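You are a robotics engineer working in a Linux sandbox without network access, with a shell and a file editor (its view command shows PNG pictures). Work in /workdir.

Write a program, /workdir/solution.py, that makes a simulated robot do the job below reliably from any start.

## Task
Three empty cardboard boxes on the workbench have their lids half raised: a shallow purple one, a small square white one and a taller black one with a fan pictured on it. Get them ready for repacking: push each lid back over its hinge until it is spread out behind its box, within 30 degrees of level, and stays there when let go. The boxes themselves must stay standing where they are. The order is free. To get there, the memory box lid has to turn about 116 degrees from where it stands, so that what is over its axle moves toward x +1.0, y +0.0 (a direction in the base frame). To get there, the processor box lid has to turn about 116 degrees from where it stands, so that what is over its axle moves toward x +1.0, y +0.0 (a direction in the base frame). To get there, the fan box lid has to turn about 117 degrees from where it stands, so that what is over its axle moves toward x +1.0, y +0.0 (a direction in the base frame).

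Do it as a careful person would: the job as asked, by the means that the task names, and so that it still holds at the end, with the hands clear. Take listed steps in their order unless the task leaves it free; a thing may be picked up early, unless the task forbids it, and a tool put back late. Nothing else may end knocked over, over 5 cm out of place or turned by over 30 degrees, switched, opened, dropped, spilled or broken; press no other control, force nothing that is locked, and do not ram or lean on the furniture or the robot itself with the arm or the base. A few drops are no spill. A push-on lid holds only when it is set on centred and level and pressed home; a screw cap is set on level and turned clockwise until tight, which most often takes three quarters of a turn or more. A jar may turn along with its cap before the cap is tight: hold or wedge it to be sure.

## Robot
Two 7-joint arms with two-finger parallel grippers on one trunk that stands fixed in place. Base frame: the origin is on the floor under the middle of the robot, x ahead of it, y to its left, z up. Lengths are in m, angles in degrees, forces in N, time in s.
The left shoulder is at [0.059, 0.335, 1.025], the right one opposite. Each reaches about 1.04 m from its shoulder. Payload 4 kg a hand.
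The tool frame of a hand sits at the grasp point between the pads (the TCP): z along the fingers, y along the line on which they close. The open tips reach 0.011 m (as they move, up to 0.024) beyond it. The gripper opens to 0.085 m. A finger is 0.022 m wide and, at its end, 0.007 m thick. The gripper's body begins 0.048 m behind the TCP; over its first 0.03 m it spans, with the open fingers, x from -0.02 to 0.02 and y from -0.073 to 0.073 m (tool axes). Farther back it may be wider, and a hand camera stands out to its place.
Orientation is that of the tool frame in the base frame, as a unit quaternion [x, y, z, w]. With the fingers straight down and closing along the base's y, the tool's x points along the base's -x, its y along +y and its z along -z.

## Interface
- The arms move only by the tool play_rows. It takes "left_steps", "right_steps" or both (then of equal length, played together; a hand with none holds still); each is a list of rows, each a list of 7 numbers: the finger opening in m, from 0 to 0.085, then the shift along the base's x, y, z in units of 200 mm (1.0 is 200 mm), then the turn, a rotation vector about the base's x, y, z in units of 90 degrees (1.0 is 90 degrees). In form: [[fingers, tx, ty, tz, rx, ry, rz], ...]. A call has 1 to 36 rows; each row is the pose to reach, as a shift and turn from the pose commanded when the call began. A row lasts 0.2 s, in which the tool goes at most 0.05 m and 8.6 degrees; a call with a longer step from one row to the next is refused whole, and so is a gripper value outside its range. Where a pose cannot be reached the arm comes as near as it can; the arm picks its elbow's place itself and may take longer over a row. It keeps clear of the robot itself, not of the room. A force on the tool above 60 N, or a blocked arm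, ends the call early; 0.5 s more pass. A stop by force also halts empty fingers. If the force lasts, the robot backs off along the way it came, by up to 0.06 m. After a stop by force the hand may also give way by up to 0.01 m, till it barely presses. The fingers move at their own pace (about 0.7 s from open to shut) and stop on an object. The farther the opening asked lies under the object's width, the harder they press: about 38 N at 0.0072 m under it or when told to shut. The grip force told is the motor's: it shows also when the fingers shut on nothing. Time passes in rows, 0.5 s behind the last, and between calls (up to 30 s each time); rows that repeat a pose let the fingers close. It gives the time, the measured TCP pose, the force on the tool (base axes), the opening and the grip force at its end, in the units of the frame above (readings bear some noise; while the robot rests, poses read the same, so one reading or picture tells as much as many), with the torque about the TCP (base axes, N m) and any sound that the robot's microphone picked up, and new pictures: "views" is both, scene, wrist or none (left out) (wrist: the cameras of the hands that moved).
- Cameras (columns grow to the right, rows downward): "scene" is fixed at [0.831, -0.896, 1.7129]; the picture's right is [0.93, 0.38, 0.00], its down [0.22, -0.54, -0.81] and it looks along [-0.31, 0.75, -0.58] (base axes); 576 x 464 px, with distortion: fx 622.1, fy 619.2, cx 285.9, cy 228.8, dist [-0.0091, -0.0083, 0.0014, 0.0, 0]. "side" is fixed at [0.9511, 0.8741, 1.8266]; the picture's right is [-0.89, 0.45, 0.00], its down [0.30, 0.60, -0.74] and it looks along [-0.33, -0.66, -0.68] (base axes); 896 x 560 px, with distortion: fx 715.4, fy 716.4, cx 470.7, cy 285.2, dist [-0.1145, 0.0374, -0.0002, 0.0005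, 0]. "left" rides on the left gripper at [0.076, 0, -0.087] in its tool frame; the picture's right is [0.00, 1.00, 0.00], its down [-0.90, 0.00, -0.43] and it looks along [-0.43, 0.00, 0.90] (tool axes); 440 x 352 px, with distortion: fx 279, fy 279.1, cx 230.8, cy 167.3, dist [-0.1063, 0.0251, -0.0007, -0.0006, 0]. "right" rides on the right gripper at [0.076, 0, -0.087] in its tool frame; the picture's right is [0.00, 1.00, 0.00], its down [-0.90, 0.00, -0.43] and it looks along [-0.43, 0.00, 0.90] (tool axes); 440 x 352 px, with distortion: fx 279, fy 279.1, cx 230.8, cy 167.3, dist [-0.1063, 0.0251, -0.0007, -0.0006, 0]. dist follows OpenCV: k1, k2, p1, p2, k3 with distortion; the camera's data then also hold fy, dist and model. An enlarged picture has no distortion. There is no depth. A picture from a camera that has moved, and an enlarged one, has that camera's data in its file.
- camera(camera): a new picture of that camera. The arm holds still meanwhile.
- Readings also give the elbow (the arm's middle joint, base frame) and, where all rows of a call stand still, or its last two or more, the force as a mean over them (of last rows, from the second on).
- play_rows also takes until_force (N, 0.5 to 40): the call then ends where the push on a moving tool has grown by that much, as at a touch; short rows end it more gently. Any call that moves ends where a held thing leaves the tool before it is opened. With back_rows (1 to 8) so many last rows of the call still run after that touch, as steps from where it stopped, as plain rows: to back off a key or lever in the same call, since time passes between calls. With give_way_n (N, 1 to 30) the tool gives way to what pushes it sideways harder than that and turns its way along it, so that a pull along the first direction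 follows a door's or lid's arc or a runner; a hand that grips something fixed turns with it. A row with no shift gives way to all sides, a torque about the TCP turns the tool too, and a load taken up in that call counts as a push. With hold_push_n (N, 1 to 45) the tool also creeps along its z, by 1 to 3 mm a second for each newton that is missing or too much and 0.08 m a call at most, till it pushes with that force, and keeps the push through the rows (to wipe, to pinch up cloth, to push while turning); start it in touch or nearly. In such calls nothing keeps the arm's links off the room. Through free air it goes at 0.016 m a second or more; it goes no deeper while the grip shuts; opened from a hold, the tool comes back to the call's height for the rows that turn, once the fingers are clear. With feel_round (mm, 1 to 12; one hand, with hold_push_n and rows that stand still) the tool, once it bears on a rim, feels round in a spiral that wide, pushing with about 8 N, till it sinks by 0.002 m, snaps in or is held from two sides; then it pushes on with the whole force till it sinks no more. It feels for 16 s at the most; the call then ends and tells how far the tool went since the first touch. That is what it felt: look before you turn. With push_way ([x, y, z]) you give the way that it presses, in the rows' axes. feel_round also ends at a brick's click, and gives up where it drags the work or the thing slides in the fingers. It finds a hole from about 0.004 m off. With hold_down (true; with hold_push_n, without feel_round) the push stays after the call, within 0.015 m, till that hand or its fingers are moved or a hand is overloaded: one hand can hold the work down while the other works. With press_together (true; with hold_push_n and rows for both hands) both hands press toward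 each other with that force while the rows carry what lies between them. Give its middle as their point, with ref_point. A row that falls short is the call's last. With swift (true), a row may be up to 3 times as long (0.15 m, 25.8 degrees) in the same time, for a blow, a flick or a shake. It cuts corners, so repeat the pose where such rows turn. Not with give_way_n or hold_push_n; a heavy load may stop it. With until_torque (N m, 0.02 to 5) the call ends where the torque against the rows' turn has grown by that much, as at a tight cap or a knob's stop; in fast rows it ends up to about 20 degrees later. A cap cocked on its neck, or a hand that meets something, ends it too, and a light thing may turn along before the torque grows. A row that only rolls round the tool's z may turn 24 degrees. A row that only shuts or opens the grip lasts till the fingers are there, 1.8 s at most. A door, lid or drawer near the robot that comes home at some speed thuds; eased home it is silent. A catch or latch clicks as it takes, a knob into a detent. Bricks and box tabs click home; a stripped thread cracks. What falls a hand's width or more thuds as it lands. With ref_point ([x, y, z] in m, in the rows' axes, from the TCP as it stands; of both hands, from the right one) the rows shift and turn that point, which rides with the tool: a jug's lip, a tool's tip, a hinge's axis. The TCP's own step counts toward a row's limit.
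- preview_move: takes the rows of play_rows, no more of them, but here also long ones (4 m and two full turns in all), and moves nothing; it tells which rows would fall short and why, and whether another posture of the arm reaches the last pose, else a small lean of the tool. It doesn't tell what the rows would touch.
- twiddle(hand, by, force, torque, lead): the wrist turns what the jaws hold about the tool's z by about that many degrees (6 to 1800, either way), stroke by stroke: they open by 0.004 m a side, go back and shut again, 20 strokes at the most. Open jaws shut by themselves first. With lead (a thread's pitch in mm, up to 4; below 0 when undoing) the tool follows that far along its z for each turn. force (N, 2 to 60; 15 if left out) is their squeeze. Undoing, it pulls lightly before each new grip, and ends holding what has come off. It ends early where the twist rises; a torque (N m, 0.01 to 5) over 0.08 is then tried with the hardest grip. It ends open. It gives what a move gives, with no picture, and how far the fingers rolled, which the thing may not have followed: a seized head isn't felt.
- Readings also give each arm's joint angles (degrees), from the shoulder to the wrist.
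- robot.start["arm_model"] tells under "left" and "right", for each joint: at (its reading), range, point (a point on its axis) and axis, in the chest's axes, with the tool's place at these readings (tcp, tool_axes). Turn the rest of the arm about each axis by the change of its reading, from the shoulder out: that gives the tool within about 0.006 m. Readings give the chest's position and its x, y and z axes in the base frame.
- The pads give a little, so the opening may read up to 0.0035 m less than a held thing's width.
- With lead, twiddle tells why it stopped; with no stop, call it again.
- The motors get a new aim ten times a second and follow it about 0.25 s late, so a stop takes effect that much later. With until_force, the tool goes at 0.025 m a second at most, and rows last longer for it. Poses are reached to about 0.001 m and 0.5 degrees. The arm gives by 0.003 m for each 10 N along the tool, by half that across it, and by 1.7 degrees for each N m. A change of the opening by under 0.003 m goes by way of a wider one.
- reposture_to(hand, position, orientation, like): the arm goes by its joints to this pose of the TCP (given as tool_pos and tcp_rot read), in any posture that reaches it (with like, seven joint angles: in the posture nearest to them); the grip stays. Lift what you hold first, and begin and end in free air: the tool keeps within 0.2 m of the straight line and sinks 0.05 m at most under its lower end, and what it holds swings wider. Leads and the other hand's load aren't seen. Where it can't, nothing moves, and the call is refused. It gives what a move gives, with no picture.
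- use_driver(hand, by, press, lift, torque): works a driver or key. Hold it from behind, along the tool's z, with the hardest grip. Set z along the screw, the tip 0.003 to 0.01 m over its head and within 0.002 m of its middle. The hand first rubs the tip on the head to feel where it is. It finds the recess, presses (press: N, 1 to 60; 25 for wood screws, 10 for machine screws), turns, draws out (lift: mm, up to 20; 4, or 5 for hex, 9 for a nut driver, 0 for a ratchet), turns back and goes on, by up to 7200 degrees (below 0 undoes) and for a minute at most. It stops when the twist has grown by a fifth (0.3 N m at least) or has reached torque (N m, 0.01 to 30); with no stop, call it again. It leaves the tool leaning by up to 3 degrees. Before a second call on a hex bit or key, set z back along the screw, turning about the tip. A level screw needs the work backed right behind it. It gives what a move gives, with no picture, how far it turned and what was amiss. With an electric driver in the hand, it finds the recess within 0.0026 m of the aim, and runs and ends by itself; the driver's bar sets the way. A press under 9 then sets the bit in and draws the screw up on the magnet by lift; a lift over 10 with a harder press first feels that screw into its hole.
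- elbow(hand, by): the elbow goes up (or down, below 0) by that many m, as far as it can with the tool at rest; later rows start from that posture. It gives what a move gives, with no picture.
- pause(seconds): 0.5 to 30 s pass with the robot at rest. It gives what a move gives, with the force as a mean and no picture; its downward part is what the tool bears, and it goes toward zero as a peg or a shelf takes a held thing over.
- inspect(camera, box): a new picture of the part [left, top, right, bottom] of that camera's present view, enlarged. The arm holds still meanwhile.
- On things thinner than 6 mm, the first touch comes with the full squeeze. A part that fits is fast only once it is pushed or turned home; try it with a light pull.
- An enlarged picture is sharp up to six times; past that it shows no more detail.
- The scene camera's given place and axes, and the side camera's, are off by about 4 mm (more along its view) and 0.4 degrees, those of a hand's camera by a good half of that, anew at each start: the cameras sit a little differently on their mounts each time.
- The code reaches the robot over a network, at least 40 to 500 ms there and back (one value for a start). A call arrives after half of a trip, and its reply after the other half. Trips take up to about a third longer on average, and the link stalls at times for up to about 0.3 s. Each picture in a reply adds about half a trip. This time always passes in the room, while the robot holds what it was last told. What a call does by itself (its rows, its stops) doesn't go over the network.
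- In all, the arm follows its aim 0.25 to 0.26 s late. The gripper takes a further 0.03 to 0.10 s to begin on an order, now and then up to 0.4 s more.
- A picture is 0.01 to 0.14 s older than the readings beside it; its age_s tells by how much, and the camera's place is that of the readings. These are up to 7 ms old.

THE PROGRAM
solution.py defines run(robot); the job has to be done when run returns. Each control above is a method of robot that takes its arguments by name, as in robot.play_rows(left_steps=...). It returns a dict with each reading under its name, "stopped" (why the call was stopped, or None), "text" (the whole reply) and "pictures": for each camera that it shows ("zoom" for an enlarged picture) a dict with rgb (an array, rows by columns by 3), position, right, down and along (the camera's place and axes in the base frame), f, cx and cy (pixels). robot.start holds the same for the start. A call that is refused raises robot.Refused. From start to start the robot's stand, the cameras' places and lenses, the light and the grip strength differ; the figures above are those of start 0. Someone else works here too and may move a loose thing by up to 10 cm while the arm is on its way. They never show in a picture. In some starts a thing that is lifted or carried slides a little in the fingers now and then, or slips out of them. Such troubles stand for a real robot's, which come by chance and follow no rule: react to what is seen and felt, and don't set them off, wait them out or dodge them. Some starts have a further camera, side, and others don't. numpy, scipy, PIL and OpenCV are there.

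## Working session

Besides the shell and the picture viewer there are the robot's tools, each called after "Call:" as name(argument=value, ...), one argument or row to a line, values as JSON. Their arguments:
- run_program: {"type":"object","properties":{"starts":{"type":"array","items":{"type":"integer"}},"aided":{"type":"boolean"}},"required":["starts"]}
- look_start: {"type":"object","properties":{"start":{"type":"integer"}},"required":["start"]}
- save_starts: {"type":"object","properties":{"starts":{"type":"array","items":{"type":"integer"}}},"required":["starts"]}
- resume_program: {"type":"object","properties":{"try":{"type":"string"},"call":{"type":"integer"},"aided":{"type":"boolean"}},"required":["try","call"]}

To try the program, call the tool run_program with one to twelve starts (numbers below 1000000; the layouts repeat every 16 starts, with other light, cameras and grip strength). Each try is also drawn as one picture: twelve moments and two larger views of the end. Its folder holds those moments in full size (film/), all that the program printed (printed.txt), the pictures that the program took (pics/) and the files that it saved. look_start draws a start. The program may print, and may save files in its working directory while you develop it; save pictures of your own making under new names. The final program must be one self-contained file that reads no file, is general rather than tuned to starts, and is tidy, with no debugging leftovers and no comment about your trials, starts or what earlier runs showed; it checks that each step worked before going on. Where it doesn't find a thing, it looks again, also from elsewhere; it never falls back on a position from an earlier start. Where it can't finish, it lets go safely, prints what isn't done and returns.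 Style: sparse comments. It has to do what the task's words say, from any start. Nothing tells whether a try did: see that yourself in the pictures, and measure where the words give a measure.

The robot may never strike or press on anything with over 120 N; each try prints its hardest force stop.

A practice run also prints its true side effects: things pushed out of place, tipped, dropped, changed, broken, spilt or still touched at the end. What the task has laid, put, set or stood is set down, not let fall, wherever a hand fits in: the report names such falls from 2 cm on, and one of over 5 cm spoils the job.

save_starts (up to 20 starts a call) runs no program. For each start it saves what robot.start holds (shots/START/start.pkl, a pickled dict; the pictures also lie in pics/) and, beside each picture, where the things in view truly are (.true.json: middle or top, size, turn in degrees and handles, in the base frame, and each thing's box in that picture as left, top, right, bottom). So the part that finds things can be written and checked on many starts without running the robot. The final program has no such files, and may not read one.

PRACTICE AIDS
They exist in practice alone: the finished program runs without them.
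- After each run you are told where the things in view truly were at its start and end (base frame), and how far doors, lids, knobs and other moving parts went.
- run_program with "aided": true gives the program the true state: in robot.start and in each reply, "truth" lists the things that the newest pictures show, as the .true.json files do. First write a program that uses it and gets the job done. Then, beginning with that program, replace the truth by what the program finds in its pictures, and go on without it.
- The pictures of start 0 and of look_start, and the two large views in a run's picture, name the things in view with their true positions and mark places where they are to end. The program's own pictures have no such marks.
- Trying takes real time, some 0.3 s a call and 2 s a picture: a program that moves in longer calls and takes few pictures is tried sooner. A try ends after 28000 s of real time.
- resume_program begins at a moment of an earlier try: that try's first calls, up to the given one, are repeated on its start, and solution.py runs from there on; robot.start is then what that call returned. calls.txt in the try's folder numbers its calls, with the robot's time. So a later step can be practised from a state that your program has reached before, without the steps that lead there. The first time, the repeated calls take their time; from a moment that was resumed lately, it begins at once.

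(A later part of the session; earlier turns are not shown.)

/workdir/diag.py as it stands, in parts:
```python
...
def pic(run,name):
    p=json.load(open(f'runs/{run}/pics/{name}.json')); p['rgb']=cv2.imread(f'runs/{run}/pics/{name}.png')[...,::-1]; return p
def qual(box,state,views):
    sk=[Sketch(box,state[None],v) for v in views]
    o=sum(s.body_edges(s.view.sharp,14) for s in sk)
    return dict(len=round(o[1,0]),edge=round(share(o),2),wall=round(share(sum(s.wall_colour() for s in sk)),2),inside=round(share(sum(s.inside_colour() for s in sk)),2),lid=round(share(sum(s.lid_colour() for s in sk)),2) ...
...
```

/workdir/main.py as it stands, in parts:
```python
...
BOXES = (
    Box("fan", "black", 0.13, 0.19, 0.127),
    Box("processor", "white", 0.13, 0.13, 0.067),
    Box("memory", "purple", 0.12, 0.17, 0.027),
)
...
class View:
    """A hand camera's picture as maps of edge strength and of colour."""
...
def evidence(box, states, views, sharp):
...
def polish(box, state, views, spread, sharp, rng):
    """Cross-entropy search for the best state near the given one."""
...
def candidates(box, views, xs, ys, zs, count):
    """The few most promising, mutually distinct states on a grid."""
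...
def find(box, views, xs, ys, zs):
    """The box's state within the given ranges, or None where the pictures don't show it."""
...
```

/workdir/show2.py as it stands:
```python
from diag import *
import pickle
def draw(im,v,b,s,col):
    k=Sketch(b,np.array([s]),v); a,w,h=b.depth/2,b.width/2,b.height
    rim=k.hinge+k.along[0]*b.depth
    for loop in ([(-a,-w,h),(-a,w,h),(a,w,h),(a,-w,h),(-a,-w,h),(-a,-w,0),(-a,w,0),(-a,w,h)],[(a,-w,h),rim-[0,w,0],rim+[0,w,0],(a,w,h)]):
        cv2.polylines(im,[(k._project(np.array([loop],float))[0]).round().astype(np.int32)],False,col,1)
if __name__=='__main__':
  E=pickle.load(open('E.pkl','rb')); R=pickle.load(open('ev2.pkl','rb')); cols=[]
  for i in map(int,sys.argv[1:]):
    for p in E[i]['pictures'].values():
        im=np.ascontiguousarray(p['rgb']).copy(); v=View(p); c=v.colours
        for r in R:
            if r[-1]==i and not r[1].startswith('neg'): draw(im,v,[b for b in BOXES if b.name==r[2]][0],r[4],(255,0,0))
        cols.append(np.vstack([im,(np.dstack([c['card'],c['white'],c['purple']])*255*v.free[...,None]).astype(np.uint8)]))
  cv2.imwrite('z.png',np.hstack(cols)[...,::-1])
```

Call:
run_program(
  starts=[101,102,103,104,105,106,107,108],
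)

```text
start 101: the program ran to its end; ended at 120 s after 39 calls; force stops 0; side effects: none; picture: runs/009_start101/film.png
truly, at the start (base frame, m): memory box lid middle [0.586, 0.03, 0.857], turned to 54.2 degrees (shut 0.0, open 170.0); processor box lid middle [0.548, 0.3, 0.9], turned to 53.9 degrees (shut 0.0, open 170.0); fan box lid middle [0.587, -0.25, 0.96], turned to 53.0 degrees (shut 0.0, open 170.0); fan box middle [0.56, -0.25, 0.843], turned -90.0 degrees; processor box middle [0.52, 0.3, 0.813], turned -90.0 degrees; memory box middle [0.56, 0.03, 0.793], turned -90.0 degrees; spare plug latch middle [0.71, -0.196, 0.792], turned to -0.0 degrees (shut 0.0, open 14.0); spare eight-pin plug middle [0.708, -0.196, 0.785], turned -90.0 degrees
truly, at the end (base frame, m): memory box lid middle [0.679, 0.03, 0.816], turned to 170.0 degrees (shut 0.0, open 170.0); processor box lid middle [0.649, 0.3, 0.857], turned to 170.0 degrees (shut 0.0, open 170.0); fan box lid middle [0.689, -0.25, 0.917], turned to 170.0 degrees (shut 0.0, open 170.0); fan box middle [0.56, -0.25, 0.843], turned -90.0 degrees; processor box middle [0.52, 0.3, 0.813], turned -90.0 degrees
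truly, parts that move: memory box lid turns from 0 (shut) to 170 (open) degrees: 54.2 at the start, 54.2 to 170 on the way, 170 at the end; processor box lid turns from 0 (shut) to 170 (open) degrees: 53.9 at the start, 53.9 to 170 on the way, 170 at the end; fan box lid turns from 0 (shut) to 170 (open) degrees: 53 at the start, 53 to 170 on the way, 170 at the end; spare plug latch turns from 0 (shut) to 14 (open) degrees: -0 at the start, -0 to -0 on the way, -0 at the end
DBG lookout left [-45.5, 28.6, -115.2, 82.9, 41.7, 100.4, 120.2]
DBG lookout right [-45.4, 28.6, -115.0, 82.8, 41.6, 100.5, 120.2]
DBG survey fan [ 0.556 -0.249  0.781  0.168 53.611]
DBG survey processor [ 0.518  0.293  0.788  0.191 52.309]
DBG survey memory [ 0.558  0.027  0.777 -0.638 58.15 ]
DBG look fan [ 0.558 -0.248  0.781  0.262 52.743] [-45.1, 26.4, -105.7, 96.6, 48.5, 84.5, 104.9]
DBG look fan [ 0.559 -0.25   0.781  0.08  53.637] [-40.5, 33.1, -93.7, 103.7, 57.2, 74.2, 102.2]
DBG push True None [-19.8, 55.3, -72.2, 74.7, 73.2, 73.1, 116.0]
DBG look fan [  0.559  -0.249   0.781   0.081 169.816] [-43.8, 25.5, -103.5, 95.9, 47.9, 83.7, 105.6]
DBG lookout right [-45.4, 28.4, -114.8, 82.7, 41.5, 100.4, 120.3]
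DBG look processor [ 0.518  0.294  0.781  0.307 54.   ] [-53.8, 26.6, -111.5, 109.7, 49.1, 78.8, 94.8]
DBG look processor [ 0.519  0.296  0.781  0.068 53.483] [-48.5, 33.5, -94.8, 117.1, 61.3, 66.9, 92.7]
DBG push True None [-26.8, 55.1, -69.1, 89.3, 77.5, 66.0, 104.0]
DBG look processor [  0.518   0.293   0.781   0.038 170.976] [-54.7, 26.5, -110.0, 111.5, 49.7, 75.8, 95.2]
DBG lookout left [-45.9, 28.2, -115.0, 82.9, 41.4, 100.1, 120.2]
DBG look memory [ 0.558  0.024  0.781 -0.233 53.85 ] [2.7, 33.2, -74.1, 97.0, 57.4, 74.1, 91.1]
DBG look memory [ 0.558  0.028  0.781 -0.664 53.787] [3.5, 41.6, -67.6, 98.7, 67.2, 67.4, 88.5]
DBG push True None [5.9, 62.8, -58.8, 69.0, 75.2, 64.3, 110.5]
DBG look memory [  0.557   0.024   0.781   0.21  171.058] [2.6, 32.2, -74.0, 97.5, 57.1, 73.2, 90.4]
DBG lookout left [-45.3, 28.6, -115.0, 82.9, 41.7, 100.4, 120.1]
DBG survey fan [  0.557  -0.249   0.781   0.073 169.431]
DBG survey processor [  0.517   0.294   0.781   0.498 170.099]
DBG survey memory [  0.557   0.027   0.781   0.132 170.323]

start 102: the program ran to its end; ended at 126 s after 39 calls; force stops 0; side effects: none; picture: runs/009_start102/film.png
truly, at the start (base frame, m): memory box lid middle [0.586, 0.08, 0.857], turned to 54.2 degrees (shut 0.0, open 170.0); processor box lid middle [0.548, 0.35, 0.9], turned to 53.9 degrees (shut 0.0, open 170.0); fan box lid middle [0.587, -0.2, 0.96], turned to 53.0 degrees (shut 0.0, open 170.0); fan box middle [0.56, -0.2, 0.843], turned -90.0 degrees; memory box middle [0.56, 0.08, 0.793], turned -90.0 degrees
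truly, at the end (base frame, m): memory box lid middle [0.679, 0.08, 0.816], turned to 170.0 degrees (shut 0.0, open 170.0); processor box lid middle [0.649, 0.35, 0.857], turned to 170.0 degrees (shut 0.0, open 170.0); fan box lid middle [0.689, -0.2, 0.917], turned to 170.0 degrees (shut 0.0, open 170.0); fan box middle [0.56, -0.2, 0.843], turned -90.0 degrees; processor box middle [0.52, 0.35, 0.813], turned -90.0 degrees
truly, parts that move: memory box lid turns from 0 (shut) to 170 (open) degrees: 54.2 at the start, 54.2 to 170 on the way, 170 at the end; processor box lid turns from 0 (shut) to 170 (open) degrees: 53.9 at the start, 53.9 to 170 on the way, 170 at the end; fan box lid turns from 0 (shut) to 170 (open) degrees: 53 at the start, 53 to 170 on the way, 170 at the end; spare plug latch turns from 0 (shut) to 14 (open) degrees: -0 at the start, -0 to -0 on the way, -0 at the end; six-pin plug latch turns from 0 (shut) to 14 (open) degrees: -0 at the start, -0 to -0 on the way, -0 at the end; power supply switch turns from -12 (shut) to 12 (open) degrees: -12 at the start, -12 to -12 on the way, -12 at the end
DBG lookout left [-45.4, 28.3, -114.7, 82.7, 41.5, 100.4, 120.5]
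DBG lookout right [-45.1, 28.6, -114.7, 82.5, 41.5, 100.7, 120.1]
DBG survey fan [ 0.557 -0.203  0.777 -0.319 53.392]
DBG survey processor [ 0.521  0.345  0.788 -0.814 52.515]
DBG survey memory [ 0.558  0.075  0.777 -1.266 57.012]
DBG look fan [ 0.556 -0.202  0.777  0.319 54.   ] [-38.7, 26.1, -102.6, 96.4, 48.6, 82.9, 106.2]
DBG look fan [ 0.558 -0.202  0.777  0.045 53.93 ] [-33.8, 32.7, -91.3, 102.0, 56.9, 73.4, 103.7]
DBG push True None [-15.1, 55.3, -70.5, 73.7, 72.5, 71.9, 118.1]
DBG look fan [  0.557  -0.202   0.777   0.166 168.32 ] [-39.2, 24.8, -101.4, 96.4, 47.4, 81.5, 107.1]
DBG lookout right [-45.6, 28.6, -115.2, 82.9, 41.6, 100.3, 120.2]
DBG look processor [ 0.522  0.347  0.777  0.464 55.259] [-56.9, 27.2, -109.7, 109.4, 50.0, 78.9, 93.1]
DBG look processor [ 0.522  0.349  0.777 -0.391 55.63 ] [-55.1, 35.0, -96.1, 117.1, 62.4, 68.9, 92.0]
DBG push True None [-31.0, 56.6, -70.3, 88.5, 78.7, 67.9, 101.6]
DBG look processor [  0.521   0.346   0.777   0.095 168.406] [-56.2, 27.6, -108.8, 111.0, 51.2, 78.1, 91.8]
DBG lookout left [-44.9, 28.9, -115.2, 82.8, 42.0, 100.8, 119.5]
DBG look memory [ 0.562  0.076  0.777 -0.325 55.058] [-10.6, 30.7, -82.1, 103.9, 56.8, 70.9, 93.8]
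DBG look memory [ 0.561  0.076  0.777 -0.421 55.847] [-5.1, 41.2, -70.9, 103.6, 68.4, 65.2, 89.9]
DBG push True None [-0.3, 62.1, -60.2, 74.0, 76.8, 62.6, 110.7]
DBG look memory [  0.562   0.076   0.777  -0.188 168.457] [-9.9, 30.4, -80.7, 103.2, 56.4, 70.7, 93.6]
DBG lookout left [-45.5, 28.6, -115.1, 82.9, 41.7, 100.4, 120.1]
DBG survey fan [  0.558  -0.203   0.777  -0.061 167.774]
DBG survey processor [  0.52    0.346   0.777   0.07  167.829]
DBG survey memory [  0.558   0.076   0.777  -0.344 168.476]

start 103: the program ran to its end; ended at 136 s after 39 calls; force stops 0; side effects: none; picture: runs/009_start103/film.png
truly, at the start (base frame, m): memory box lid middle [0.636, 0.03, 0.857], turned to 54.2 degrees (shut 0.0, open 170.0); processor box lid middle [0.598, 0.3, 0.9], turned to 53.9 degrees (shut 0.0, open 170.0); fan box lid middle [0.637, -0.25, 0.96], turned to 53.0 degrees (shut 0.0, open 170.0); fan box middle [0.61, -0.25, 0.843], turned -90.0 degrees
truly, at the end (base frame, m): memory box lid middle [0.729, 0.03, 0.816], turned to 170.0 degrees (shut 0.0, open 170.0); processor box lid middle [0.699, 0.3, 0.857], turned to 170.0 degrees (shut 0.0, open 170.0); fan box lid middle [0.739, -0.25, 0.917], turned to 170.0 degrees (shut 0.0, open 170.0); fan box middle [0.61, -0.25, 0.843], turned -90.0 degrees; processor box middle [0.57, 0.3, 0.813], turned -90.0 degrees
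truly, parts that move: memory box lid turns from 0 (shut) to 170 (open) degrees: 54.2 at the start, 54.2 to 170 on the way, 170 at the end; processor box lid turns from 0 (shut) to 170 (open) degrees: 53.9 at the start, 53.9 to 170 on the way, 170 at the end; fan box lid turns from 0 (shut) to 170 (open) degrees: 53 at the start, 53 to 170 on the way, 170 at the end; spare plug latch turns from 0 (shut) to 14 (open) degrees: -0 at the start, -0 to -0 on the way, -0 at the end; six-pin plug latch turns from 0 (shut) to 14 (open) degrees: -0 at the start, -0 to -0 on the way, -0 at the end; power supply switch turns from -12 (shut) to 12 (open) degrees: -12 at the start, -12 to -12 on the way, -12 at the end
DBG lookout left [-45.4, 28.6, -115.0, 82.8, 41.5, 100.4, 120.2]
DBG lookout right [-45.6, 28.7, -115.2, 82.9, 41.6, 100.2, 120.2]
DBG survey fan [ 0.608 -0.25   0.782  0.642 53.292]
DBG survey processor [ 0.567  0.298  0.773  1.855 55.595]
DBG survey memory [ 0.61   0.028  0.781  0.223 54.199]
DBG look fan [ 0.611 -0.251  0.781  0.069 53.37 ] [-32.7, 29.1, -93.1, 88.6, 51.7, 86.0, 107.3]
DBG look fan [ 0.612 -0.25   0.781 -0.102 53.03 ] [-34.8, 36.9, -87.8, 95.2, 60.2, 76.8, 106.4]
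DBG push True None [-14.1, 59.3, -69.4, 60.8, 73.6, 75.3, 122.8]
DBG look fan [  0.611  -0.25    0.781  -0.302 170.   ] [-34.5, 29.2, -93.8, 89.4, 52.4, 84.9, 107.1]
DBG lookout right [-45.3, 28.9, -115.5, 83.0, 41.9, 100.5, 119.6]
DBG look processor [ 0.565  0.296  0.781  0.737 53.722] [-43.8, 29.1, -97.3, 105.7, 53.5, 76.3, 96.7]
DBG look processor [ 0.566  0.298  0.781  0.73  53.825] [-43.4, 35.9, -88.6, 110.9, 63.2, 67.8, 95.7]
DBG push True None [-23.7, 59.1, -68.7, 79.2, 77.9, 68.1, 109.5]
DBG look processor [  0.564   0.296   0.781   0.042 170.826] [-45.1, 27.9, -99.0, 105.5, 52.4, 76.4, 97.2]
DBG lookout left [-45.3, 28.5, -114.8, 82.7, 41.5, 100.4, 120.1]
DBG look memory [ 0.605  0.028  0.781  0.437 54.253] [1.8, 37.8, -74.2, 90.6, 61.2, 76.7, 95.1]
DBG look memory [ 0.606  0.028  0.781  0.313 54.   ] [2.9, 46.2, -68.0, 91.7, 69.6, 70.0, 93.0]
DBG push True None [7.7, 67.3, -60.1, 57.0, 75.8, 67.0, 118.2]
DBG look memory [  0.604   0.028   0.781   0.322 171.367] [2.0, 37.6, -74.6, 91.0, 61.0, 77.0, 94.5]
DBG lookout left [-45.3, 29.0, -115.4, 82.9, 41.9, 100.6, 119.8]
DBG survey fan [  0.611  -0.25    0.781   0.247 169.916]
DBG survey processor [  0.562   0.295   0.781   0.274 170.472]
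DBG survey memory [  0.609   0.027   0.781   0.236 170.306]

start 104: the program ran to its end; ended at 125 s after 39 calls; force stops 0; side effects: none; picture: runs/009_start104/film.png
truly, at the start (base frame, m): memory box lid middle [0.586, 0.03, 0.857], turned to 54.2 degrees (shut 0.0, open 170.0); processor box lid middle [0.548, 0.3, 0.9], turned to 53.9 degrees (shut 0.0, open 170.0); fan box lid middle [0.587, -0.25, 0.96], turned to 53.0 degrees (shut 0.0, open 170.0); fan box middle [0.56, -0.25, 0.843], turned -90.0 degrees; processor box middle [0.52, 0.3, 0.813], turned -90.0 degrees
truly, at the end (base frame, m): memory box lid middle [0.679, 0.03, 0.816], turned to 170.0 degrees (shut 0.0, open 170.0); processor box lid middle [0.649, 0.3, 0.857], turned to 170.0 degrees (shut 0.0, open 170.0); fan box lid middle [0.689, -0.25, 0.917], turned to 170.0 degrees (shut 0.0, open 170.0); fan box middle [0.56, -0.25, 0.843], turned -90.0 degrees; processor box middle [0.52, 0.3, 0.813], turned -90.0 degrees
truly, parts that move: memory box lid turns from 0 (shut) to 170 (open) degrees: 54.2 at the start, 54.2 to 170 on the way, 170 at the end; processor box lid turns from 0 (shut) to 170 (open) degrees: 53.9 at the start, 53.9 to 170 on the way, 170 at the end; fan box lid turns from 0 (shut) to 170 (open) degrees: 53 at the start, 53 to 170 on the way, 170 at the end; spare plug latch turns from 0 (shut) to 14 (open) degrees: -0 at the start, -0 to -0 on the way, -0 at the end; six-pin plug latch turns from 0 (shut) to 14 (open) degrees: -0 at the start, -0 to -0 on the way, -0 at the end; power supply switch turns from -12 (shut) to 12 (open) degrees: -12 at the start, -12 to -12 on the way, -12 at the end
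DBG lookout left [-45.5, 28.6, -115.1, 82.8, 41.5, 100.4, 120.1]
DBG lookout right [-45.5, 28.1, -114.3, 82.6, 41.1, 100.3, 120.5]
DBG survey fan [ 0.56  -0.254  0.775 -0.307 54.193]
DBG survey processor [ 0.519  0.296  0.789  0.829 52.387]
DBG survey memory [ 0.562  0.028  0.774  0.231 56.361]
DBG look fan [ 0.56  -0.254  0.775 -0.004 54.396] [-44.1, 26.7, -104.4, 97.5, 49.3, 83.5, 104.1]
DBG look fan [ 0.564 -0.254  0.775 -0.478 54.   ] [-40.8, 33.1, -93.6, 103.7, 57.4, 74.4, 102.1]
DBG push True None [-20.2, 56.0, -71.7, 74.5, 73.8, 72.3, 115.9]
DBG look fan [  0.56   -0.255   0.775   0.128 166.275] [-44.5, 26.0, -104.1, 97.7, 48.3, 83.1, 104.0]
DBG lookout right [-45.7, 28.2, -114.7, 82.8, 41.3, 100.1, 120.4]
DBG look processor [ 0.522  0.301  0.775 -0.039 55.383] [-53.6, 26.7, -110.7, 110.0, 49.6, 78.4, 94.7]
DBG look processor [ 0.522  0.302  0.775  0.455 55.952] [-48.5, 34.4, -94.1, 116.4, 61.6, 67.4, 93.2]
DBG push True None [-26.7, 55.7, -68.4, 89.4, 78.5, 65.5, 102.8]
DBG look processor [  0.521   0.299   0.775   0.167 169.426] [-52.9, 25.9, -107.7, 111.2, 49.9, 75.1, 94.1]
DBG lookout left [-45.7, 28.4, -115.0, 82.8, 41.5, 100.1, 120.3]
DBG look memory [ 0.564  0.029  0.775  0.096 55.299] [3.1, 33.7, -74.3, 96.9, 58.0, 74.8, 89.6]
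DBG look memory [ 0.564  0.03   0.775  0.242 56.236] [3.2, 42.7, -67.3, 98.6, 68.2, 67.0, 87.9]
DBG push True None [6.2, 63.5, -58.3, 68.7, 76.2, 64.3, 109.4]
DBG look memory [  0.562   0.03    0.775  -0.082 167.696] [2.6, 32.8, -73.7, 97.3, 57.6, 73.7, 90.3]
DBG lookout left [-45.4, 28.6, -115.1, 82.8, 41.6, 100.5, 120.0]
DBG survey fan [  0.56   -0.254   0.775  -0.392 166.614]
DBG survey processor [  0.519   0.298   0.775   0.61  168.415]
DBG survey memory [  0.561   0.027   0.775   0.056 168.758]

start 105: the program ran to its end; ended at 146 s after 43 calls; force stops 0; side effects: none; picture: runs/009_start105/film.png
truly, at the start (base frame, m): memory box lid middle [0.586, 0.08, 0.857], turned to 54.2 degrees (shut 0.0, open 170.0); processor box lid middle [0.548, 0.35, 0.9], turned to 53.9 degrees (shut 0.0, open 170.0); fan box lid middle [0.587, -0.2, 0.96], turned to 53.0 degrees (shut 0.0, open 170.0); fan box middle [0.56, -0.2, 0.843], turned -90.0 degrees; processor box middle [0.52, 0.35, 0.813], turned -90.0 degrees
truly, at the end (base frame, m): memory box lid middle [0.679, 0.08, 0.816], turned to 170.0 degrees (shut 0.0, open 170.0); processor box lid middle [0.649, 0.35, 0.857], turned to 170.0 degrees (shut 0.0, open 170.0); fan box lid middle [0.689, -0.2, 0.917], turned to 170.0 degrees (shut 0.0, open 170.0); fan box middle [0.56, -0.2, 0.843], turned -90.0 degrees; processor box middle [0.52, 0.35, 0.813], turned -90.0 degrees
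truly, parts that move: memory box lid turns from 0 (shut) to 170 (open) degrees: 54.2 at the start, 54.2 to 170 on the way, 170 at the end; processor box lid turns from 0 (shut) to 170 (open) degrees: 53.9 at the start, 53.9 to 170 on the way, 170 at the end; fan box lid turns from 0 (shut) to 170 (open) degrees: 53 at the start, 53 to 170 on the way, 170 at the end; spare plug latch turns from 0 (shut) to 14 (open) degrees: -0 at the start, -0 to -0 on the way, -0 at the end; six-pin plug latch turns from 0 (shut) to 14 (open) degrees: -0 at the start, -0 to -0 on the way, -0 at the end; power supply switch turns from -12 (shut) to 12 (open) degrees: -12 at the start, -12 to -12 on the way, -12 at the end
DBG lookout left [-45.4, 28.2, -114.6, 82.8, 41.4, 100.2, 120.4]
DBG lookout right [-45.3, 28.3, -114.5, 82.5, 41.2, 100.5, 120.6]
DBG survey fan [ 0.558 -0.201  0.778  0.221 54.166]
DBG survey processor None
DBG survey memory [ 0.556  0.078  0.779 -0.403 58.008]
DBG lookout left [-56.3, 35.5, -110.2, 70.3, 46.8, 106.2, 145.2]
DBG lookout right [-56.3, 35.5, -110.4, 70.3, 46.8, 106.3, 144.8]
DBG survey fan [ 0.558 -0.201  0.778  0.221 54.166]
DBG survey processor [ 0.514  0.347  0.787  0.388 53.892]
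DBG survey memory [ 0.556  0.078  0.779 -0.403 58.008]
DBG look fan [ 0.558 -0.202  0.779  0.046 53.687] [-39.8, 22.2, -98.8, 95.8, 44.6, 79.7, 110.0]
DBG look fan [ 0.559 -0.201  0.779 -0.345 54.045] [-33.3, 29.2, -86.7, 101.3, 53.1, 69.9, 107.1]
DBG push True None [-14.0, 53.3, -66.2, 73.4, 69.0, 69.2, 119.5]
DBG look fan [  0.558  -0.201   0.779   0.055 167.66 ] [-41.2, 21.1, -98.5, 95.9, 43.1, 78.1, 111.5]
DBG lookout right [-45.2, 28.6, -114.9, 82.8, 41.7, 100.4, 119.8]
DBG look processor [ 0.516  0.346  0.779  0.642 54.511] [-63.6, 21.8, -110.2, 109.9, 45.2, 74.0, 98.2]
DBG look processor [ 0.516  0.347  0.779  0.297 54.574] [-58.2, 27.9, -92.0, 117.9, 56.6, 61.0, 97.8]
DBG push True None [-29.7, 51.8, -63.6, 90.2, 74.2, 61.9, 102.7]
DBG look processor [  0.516   0.346   0.779   0.549 169.369] [-63.7, 21.4, -109.0, 111.8, 45.2, 71.6, 97.8]
DBG lookout left [-45.3, 28.6, -114.9, 82.7, 41.5, 100.5, 120.2]
DBG look memory [ 0.557  0.078  0.779 -0.002 54.169] [-10.0, 29.7, -81.1, 103.4, 55.7, 71.3, 93.7]
DBG look memory [ 0.556  0.078  0.779  0.308 54.579] [-5.5, 40.1, -70.5, 105.3, 68.2, 63.7, 88.8]
DBG push True None [-0.8, 61.1, -59.4, 75.8, 76.4, 61.4, 109.2]
DBG look memory [  0.556   0.078   0.779   0.199 169.79 ] [-9.7, 29.4, -80.4, 103.6, 55.6, 70.6, 93.6]
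DBG lookout left [-45.2, 29.1, -115.8, 83.1, 42.4, 100.6, 119.4]
DBG survey fan [  0.558  -0.202   0.779   0.306 168.474]
DBG survey processor [  0.515   0.346   0.779   0.07  169.203]
DBG survey memory [  0.556   0.078   0.779  -0.157 168.253]

start 106: the program ran to its end; ended at 121 s after 39 calls; force stops 0; side effects: none; picture: runs/009_start106/film.png
truly, at the start (base frame, m): memory box lid middle [0.636, 0.03, 0.857], turned to 54.2 degrees (shut 0.0, open 170.0); processor box lid middle [0.598, 0.3, 0.9], turned to 53.9 degrees (shut 0.0, open 170.0); fan box lid middle [0.637, -0.25, 0.96], turned to 53.0 degrees (shut 0.0, open 170.0)
truly, at the end (base frame, m): memory box lid middle [0.729, 0.03, 0.816], turned to 170.0 degrees (shut 0.0, open 170.0); processor box lid middle [0.699, 0.3, 0.857], turned to 170.0 degrees (shut 0.0, open 170.0); fan box lid middle [0.739, -0.25, 0.917], turned to 170.0 degrees (shut 0.0, open 170.0); fan box middle [0.61, -0.25, 0.843], turned -90.0 degrees; processor box middle [0.57, 0.3, 0.813], turned -90.0 degrees
truly, parts that move: memory box lid turns from 0 (shut) to 170 (open) degrees: 54.2 at the start, 54.2 to 170 on the way, 170 at the end; processor box lid turns from 0 (shut) to 170 (open) degrees: 53.9 at the start, 53.9 to 170 on the way, 170 at the end; fan box lid turns from 0 (shut) to 170 (open) degrees: 53 at the start, 53 to 170 on the way, 170 at the end; spare plug latch turns from 0 (shut) to 14 (open) degrees: -0 at the start, -0 to -0 on the way, -0 at the end; power supply switch turns from -12 (shut) to 12 (open) degrees: -12 at the start, -12 to -12 on the way, -12 at the end
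DBG lookout left [-45.0, 28.5, -114.5, 82.4, 41.5, 100.8, 120.1]
DBG lookout right [-46.0, 28.3, -115.2, 83.1, 41.5, 100.1, 120.2]
DBG survey fan [ 0.613 -0.252  0.776 -0.946 52.412]
DBG survey processor [ 0.572  0.299  0.776  0.356 55.347]
DBG survey memory [ 0.614  0.029  0.777 -0.921 54.522]
DBG look fan [ 0.609 -0.251  0.776 -0.232 53.889] [-33.1, 30.5, -93.4, 89.2, 53.0, 85.6, 106.9]
DBG look fan [ 0.609 -0.25   0.776 -0.253 54.176] [-34.7, 37.0, -87.4, 96.0, 60.4, 76.0, 105.6]
DBG push True None [-14.4, 59.8, -70.3, 61.6, 74.8, 75.8, 122.7]
DBG look fan [  0.609  -0.251   0.776   0.088 168.   ] [-34.4, 29.2, -93.4, 90.6, 52.4, 83.8, 106.8]
DBG lookout right [-45.1, 28.7, -115.1, 82.9, 42.0, 100.6, 119.6]
DBG look processor [ 0.574  0.3    0.776  0.644 55.3  ] [-43.1, 29.3, -96.9, 105.2, 54.0, 76.3, 96.9]
DBG look processor [ 0.574  0.301  0.776  0.763 55.48 ] [-42.2, 36.9, -86.8, 109.5, 64.1, 68.0, 96.1]
DBG push True None [-23.1, 59.8, -67.8, 77.1, 77.5, 67.9, 111.1]
DBG look processor [  0.574   0.299   0.776   0.309 169.312] [-42.8, 29.1, -96.2, 104.9, 53.6, 76.2, 97.0]
DBG lookout left [-45.2, 28.5, -114.8, 82.7, 41.6, 100.5, 120.0]
DBG look memory [ 0.616  0.029  0.776  0.32  55.315] [0.9, 38.3, -74.9, 91.1, 61.8, 76.5, 96.1]
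DBG look memory [ 0.616  0.029  0.776  0.169 55.752] [2.0, 47.9, -68.1, 90.5, 70.7, 69.5, 94.9]
DBG push True None [8.0, 69.0, -61.1, 54.1, 76.4, 67.9, 120.5]
DBG look memory [  0.615   0.029   0.776   0.1   168.35 ] [1.0, 38.1, -74.4, 91.7, 62.1, 75.8, 94.4]
DBG lookout left [-45.3, 28.6, -115.0, 82.8, 41.7, 100.6, 120.0]
DBG survey fan [  0.613  -0.252   0.776   0.084 166.939]
DBG survey processor [  0.573   0.297   0.776   0.317 169.194]
DBG survey memory [  0.609   0.028   0.776   0.101 168.231]

start 107: the program ran to its end; ended at 124 s after 39 calls; force stops 0; side effects: none; picture: runs/009_start107/film.png
truly, at the start (base frame, m): memory box lid middle [0.586, 0.03, 0.857], turned to 54.2 degrees (shut 0.0, open 170.0); processor box lid middle [0.548, 0.3, 0.9], turned to 53.9 degrees (shut 0.0, open 170.0); fan box lid middle [0.587, -0.25, 0.96], turned to 53.0 degrees (shut 0.0, open 170.0); processor box middle [0.52, 0.3, 0.813], turned -90.0 degrees; memory box middle [0.56, 0.03, 0.793], turned -90.0 degrees; fan box middle [0.56, -0.25, 0.843], turned -90.0 degrees
truly, at the end (base frame, m): memory box lid middle [0.679, 0.03, 0.816], turned to 170.0 degrees (shut 0.0, open 170.0); processor box lid middle [0.649, 0.3, 0.857], turned to 170.0 degrees (shut 0.0, open 170.0); fan box lid middle [0.689, -0.25, 0.917], turned to 170.0 degrees (shut 0.0, open 170.0); fan box middle [0.56, -0.25, 0.843], turned -90.0 degrees; processor box middle [0.52, 0.3, 0.813], turned -90.0 degrees
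truly, parts that move: memory box lid turns from 0 (shut) to 170 (open) degrees: 54.2 at the start, 54.2 to 170 on the way, 170 at the end; processor box lid turns from 0 (shut) to 170 (open) degrees: 53.9 at the start, 53.9 to 170 on the way, 170 at the end; fan box lid turns from 0 (shut) to 170 (open) degrees: 53 at the start, 53 to 170 on the way, 170 at the end; spare plug latch turns from 0 (shut) to 14 (open) degrees: -0 at the start, -0 to -0 on the way, -0 at the end; six-pin plug latch turns from 0 (shut) to 14 (open) degrees: -0 at the start, -0 to -0 on the way, -0 at the end
DBG lookout left [-45.2, 28.4, -114.7, 82.7, 41.6, 100.5, 120.1]
DBG lookout right [-45.4, 28.1, -114.4, 82.7, 41.2, 100.3, 120.6]
DBG survey fan [ 0.554 -0.25   0.787 -0.089 52.705]
DBG survey processor [ 0.513  0.291  0.797  0.88  52.37 ]
DBG survey memory [ 0.557  0.027  0.783 -0.058 57.988]
DBG look fan [ 0.554 -0.249  0.787  0.131 52.381] [-45.1, 25.7, -105.6, 95.9, 47.8, 84.4, 105.3]
DBG look fan [ 0.555 -0.249  0.787 -0.114 53.283] [-42.0, 33.0, -96.0, 103.0, 56.5, 75.7, 103.5]
DBG push True None [-20.1, 54.2, -72.1, 75.1, 72.6, 73.2, 116.1]
DBG look fan [  0.554  -0.249   0.787   0.179 170.319] [-44.5, 25.5, -105.1, 95.6, 47.9, 84.6, 105.8]
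DBG lookout right [-45.6, 28.1, -114.5, 82.7, 41.2, 100.1, 120.6]
DBG look processor [ 0.517  0.294  0.787  0.374 52.922] [-55.0, 27.0, -113.8, 108.9, 48.7, 80.2, 96.0]
DBG look processor [ 0.517  0.296  0.787  0.572 53.005] [-49.4, 33.3, -96.5, 116.9, 60.5, 68.0, 92.9]
DBG push True None [-27.5, 54.8, -70.2, 89.3, 77.0, 66.5, 104.6]
DBG look processor [  0.516   0.294   0.787   0.31  171.011] [-54.5, 26.3, -110.9, 110.2, 48.8, 77.2, 95.7]
DBG lookout left [-45.3, 28.3, -114.5, 82.6, 41.3, 100.5, 120.2]
DBG look memory [ 0.556  0.025  0.787  0.114 53.573] [2.4, 32.1, -74.8, 96.9, 56.8, 74.7, 90.7]
DBG look memory [ 0.556  0.028  0.787  0.558 53.198] [4.2, 41.6, -67.6, 98.1, 67.1, 68.0, 87.7]
DBG push True None [5.9, 62.2, -58.9, 69.3, 75.0, 64.9, 109.3]
DBG look memory [  0.554   0.026   0.787   0.05  172.   ] [2.5, 31.6, -75.1, 96.3, 56.1, 75.1, 91.0]
DBG lookout left [-45.3, 28.5, -115.1, 82.8, 41.8, 100.6, 119.9]
DBG survey fan [  0.555  -0.25    0.787   0.062 168.689]
DBG survey processor [  0.515   0.293   0.787   0.981 172.483]
DBG survey memory [  0.555   0.026   0.787   0.209 170.063]

start 108: the program ran to its end; ended at 126 s after 40 calls; force stops 0; side effects: none; picture: runs/009_start108/film.png
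truly, at the start (base frame, m): memory box lid middle [0.636, 0.03, 0.857], turned to 54.2 degrees (shut 0.0, open 170.0); processor box lid middle [0.598, 0.3, 0.9], turned to 53.9 degrees (shut 0.0, open 170.0); fan box lid middle [0.637, -0.25, 0.96], turned to 53.0 degrees (shut 0.0, open 170.0); fan box middle [0.61, -0.25, 0.843], turned -90.0 degrees
truly, at the end (base frame, m): memory box lid middle [0.729, 0.03, 0.816], turned to 170.0 degrees (shut 0.0, open 170.0); processor box lid middle [0.699, 0.3, 0.857], turned to 170.0 degrees (shut 0.0, open 170.0); fan box lid middle [0.739, -0.25, 0.917], turned to 170.0 degrees (shut 0.0, open 170.0); fan box middle [0.61, -0.25, 0.843], turned -90.0 degrees; processor box middle [0.57, 0.3, 0.813], turned -90.0 degrees
truly, parts that move: memory box lid turns from 0 (shut) to 170 (open) degrees: 54.2 at the start, 54.2 to 170 on the way, 170 at the end; processor box lid turns from 0 (shut) to 170 (open) degrees: 53.9 at the start, 53.9 to 170 on the way, 170 at the end; fan box lid turns from 0 (shut) to 170 (open) degrees: 53 at the start, 53 to 170 on the way, 170 at the end; spare plug latch turns from 0 (shut) to 14 (open) degrees: -0 at the start, -0 to -0 on the way, -0 at the end; six-pin plug latch turns from 0 (shut) to 14 (open) degrees: -0 at the start, -0 to -0 on the way, -0 at the end; power supply switch turns from -12 (shut) to 12 (open) degrees: -12 at the start, -12 to -12 on the way, -12 at the end
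DBG refused it found no way there; nothing moved
DBG lookout left [35.3, -4.2, 9.5, 84.3, 7.5, 85.5, 154.6]
DBG lookout right [-45.6, 28.4, -115.0, 82.8, 41.5, 100.2, 120.3]
DBG survey fan [ 0.608 -0.252  0.776 -0.891 54.   ]
DBG survey processor [ 0.568  0.299  0.774  0.914 55.674]
DBG survey memory [ 0.609  0.028  0.775  0.21  55.416]
DBG look fan [ 0.609 -0.252  0.775  0.133 54.158] [-33.7, 29.4, -93.1, 90.1, 52.3, 84.7, 106.6]
DBG look fan [ 0.609 -0.251  0.775 -0.298 54.487] [-34.9, 37.3, -87.7, 96.1, 60.5, 76.2, 105.7]
DBG push True None [-14.6, 59.4, -69.3, 62.0, 73.8, 75.0, 122.6]
DBG look fan [  0.609  -0.252   0.775   0.293 166.71 ] [-34.2, 29.2, -93.6, 91.1, 52.6, 84.0, 105.8]
DBG lookout right [-45.3, 28.8, -115.3, 82.8, 41.9, 100.7, 119.9]
DBG look processor [ 0.569  0.3    0.775  0.275 55.465] [31.9, 1.3, 9.0, 107.5, 18.6, 54.3, 130.2]
DBG look processor [ 0.57   0.298  0.775  0.519 55.731] [24.5, 9.9, 12.6, 112.1, 16.2, 38.5, 138.4]
DBG push True None [12.6, 41.2, 8.8, 80.1, 7.2, 37.2, 149.9]
DBG look processor [  0.569   0.297   0.775   0.225 168.637] [29.8, 1.4, 6.1, 107.6, 19.7, 54.0, 129.0]
DBG lookout left [-45.1, 28.3, -114.3, 82.5, 41.3, 100.5, 120.6]
DBG look memory [ 0.61   0.029  0.775 -0.082 55.49 ] [1.5, 37.7, -73.9, 91.8, 61.3, 75.6, 94.4]
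DBG look memory [ 0.611  0.029  0.775  0.144 55.854] [2.7, 47.1, -67.1, 91.1, 70.2, 69.0, 94.1]
DBG push True None [8.2, 68.0, -59.4, 55.7, 75.6, 66.7, 119.3]
DBG look memory [  0.61    0.028   0.775   0.274 168.   ] [1.8, 38.1, -73.8, 90.9, 61.3, 76.6, 95.0]
DBG lookout left [-46.6, 27.6, -114.3, 82.8, 40.4, 99.3, 121.3]
DBG survey fan [  0.61   -0.253   0.775  -0.008 167.651]
DBG survey processor [  0.568   0.298   0.775   0.504 169.621]
DBG survey memory [  0.609   0.028   0.775   0.056 168.872]
```

```bash
cd /workdir && ls runs/009_start105/pics | grep png | head -8 | tr '\n' ' '; cat > d105.py <<'EOF'
from show2 import *
run='009_start105'; names=sorted(f.split('/')[-1][:-4] for f in glob.glob(f'runs/{run}/pics/*.png') if '000_' not in f)[:2]
xs, ys = np.arange(0.36, 0.86, 0.015), np.arange(-0.6, 0.6, 0.015)
P=[pic(run,n) for n in names]; views=[View(p) for p in P]; b=BOXES[1]
s=find(b,views,xs,ys,np.arange(.69,.88,.03)); print(s.round(3),qual(b,s,views),evidence(b,s[None],views,True))
t=np.array([.516,.346,.779,0,54]); t,sc=polish(b,t,views,np.array((0.002, 0.0015, 0.002, 0.7, 2)),True,np.random.default_rng(0)); print(t.round(3),qual(b,t,views),sc)
print(np.array(candidates(b,views,xs,ys,np.arange(.69,.88,.03),6)))
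im=np.ascontiguousarray(P[0]['rgb']).copy(); v=views[0]; c=v.colours; draw(im,v,b,s,(255,0,0))
cv2.imwrite('z.png',cv2.resize(np.hstack([im,(np.dstack([c['card'],c['white'],c['purple']])*255*v.free[...,None]).astype(np.uint8)])[...,::-1],None,fx=1.5,fy=1.5))
EOF
python3 d105.py
```

```text
000_left.png 000_right.png 000_scene.png 000_side.png 006_left.png 007_right.png 011_left.png 012_right.png [ 0.557 -0.171  0.838  0.065 53.846] {'len': 668, 'edge': np.float64(0.54), 'wall': np.float64(0.15), 'inside': np.float64(1.0), 'lid': np.float64(1.0)} [240.61050925]
[ 0.519  0.347  0.78  -0.612 53.098] {'len': 448, 'edge': np.float64(0.64), 'wall': np.float64(0.99), 'inside': np.float64(1.0), 'lid': np.float64(1.0)} 236.00050090713995
[[ 0.51   0.345  0.78   0.    90.   ]
 [ 0.525  0.36   0.75   0.    90.   ]
 [ 0.555 -0.165  0.84   0.    90.   ]
 [ 0.495  0.33   0.81   0.    90.   ]
 [ 0.54   0.36   0.69   0.    90.   ]
 [ 0.57   0.09   0.72   0.    90.   ]]
```

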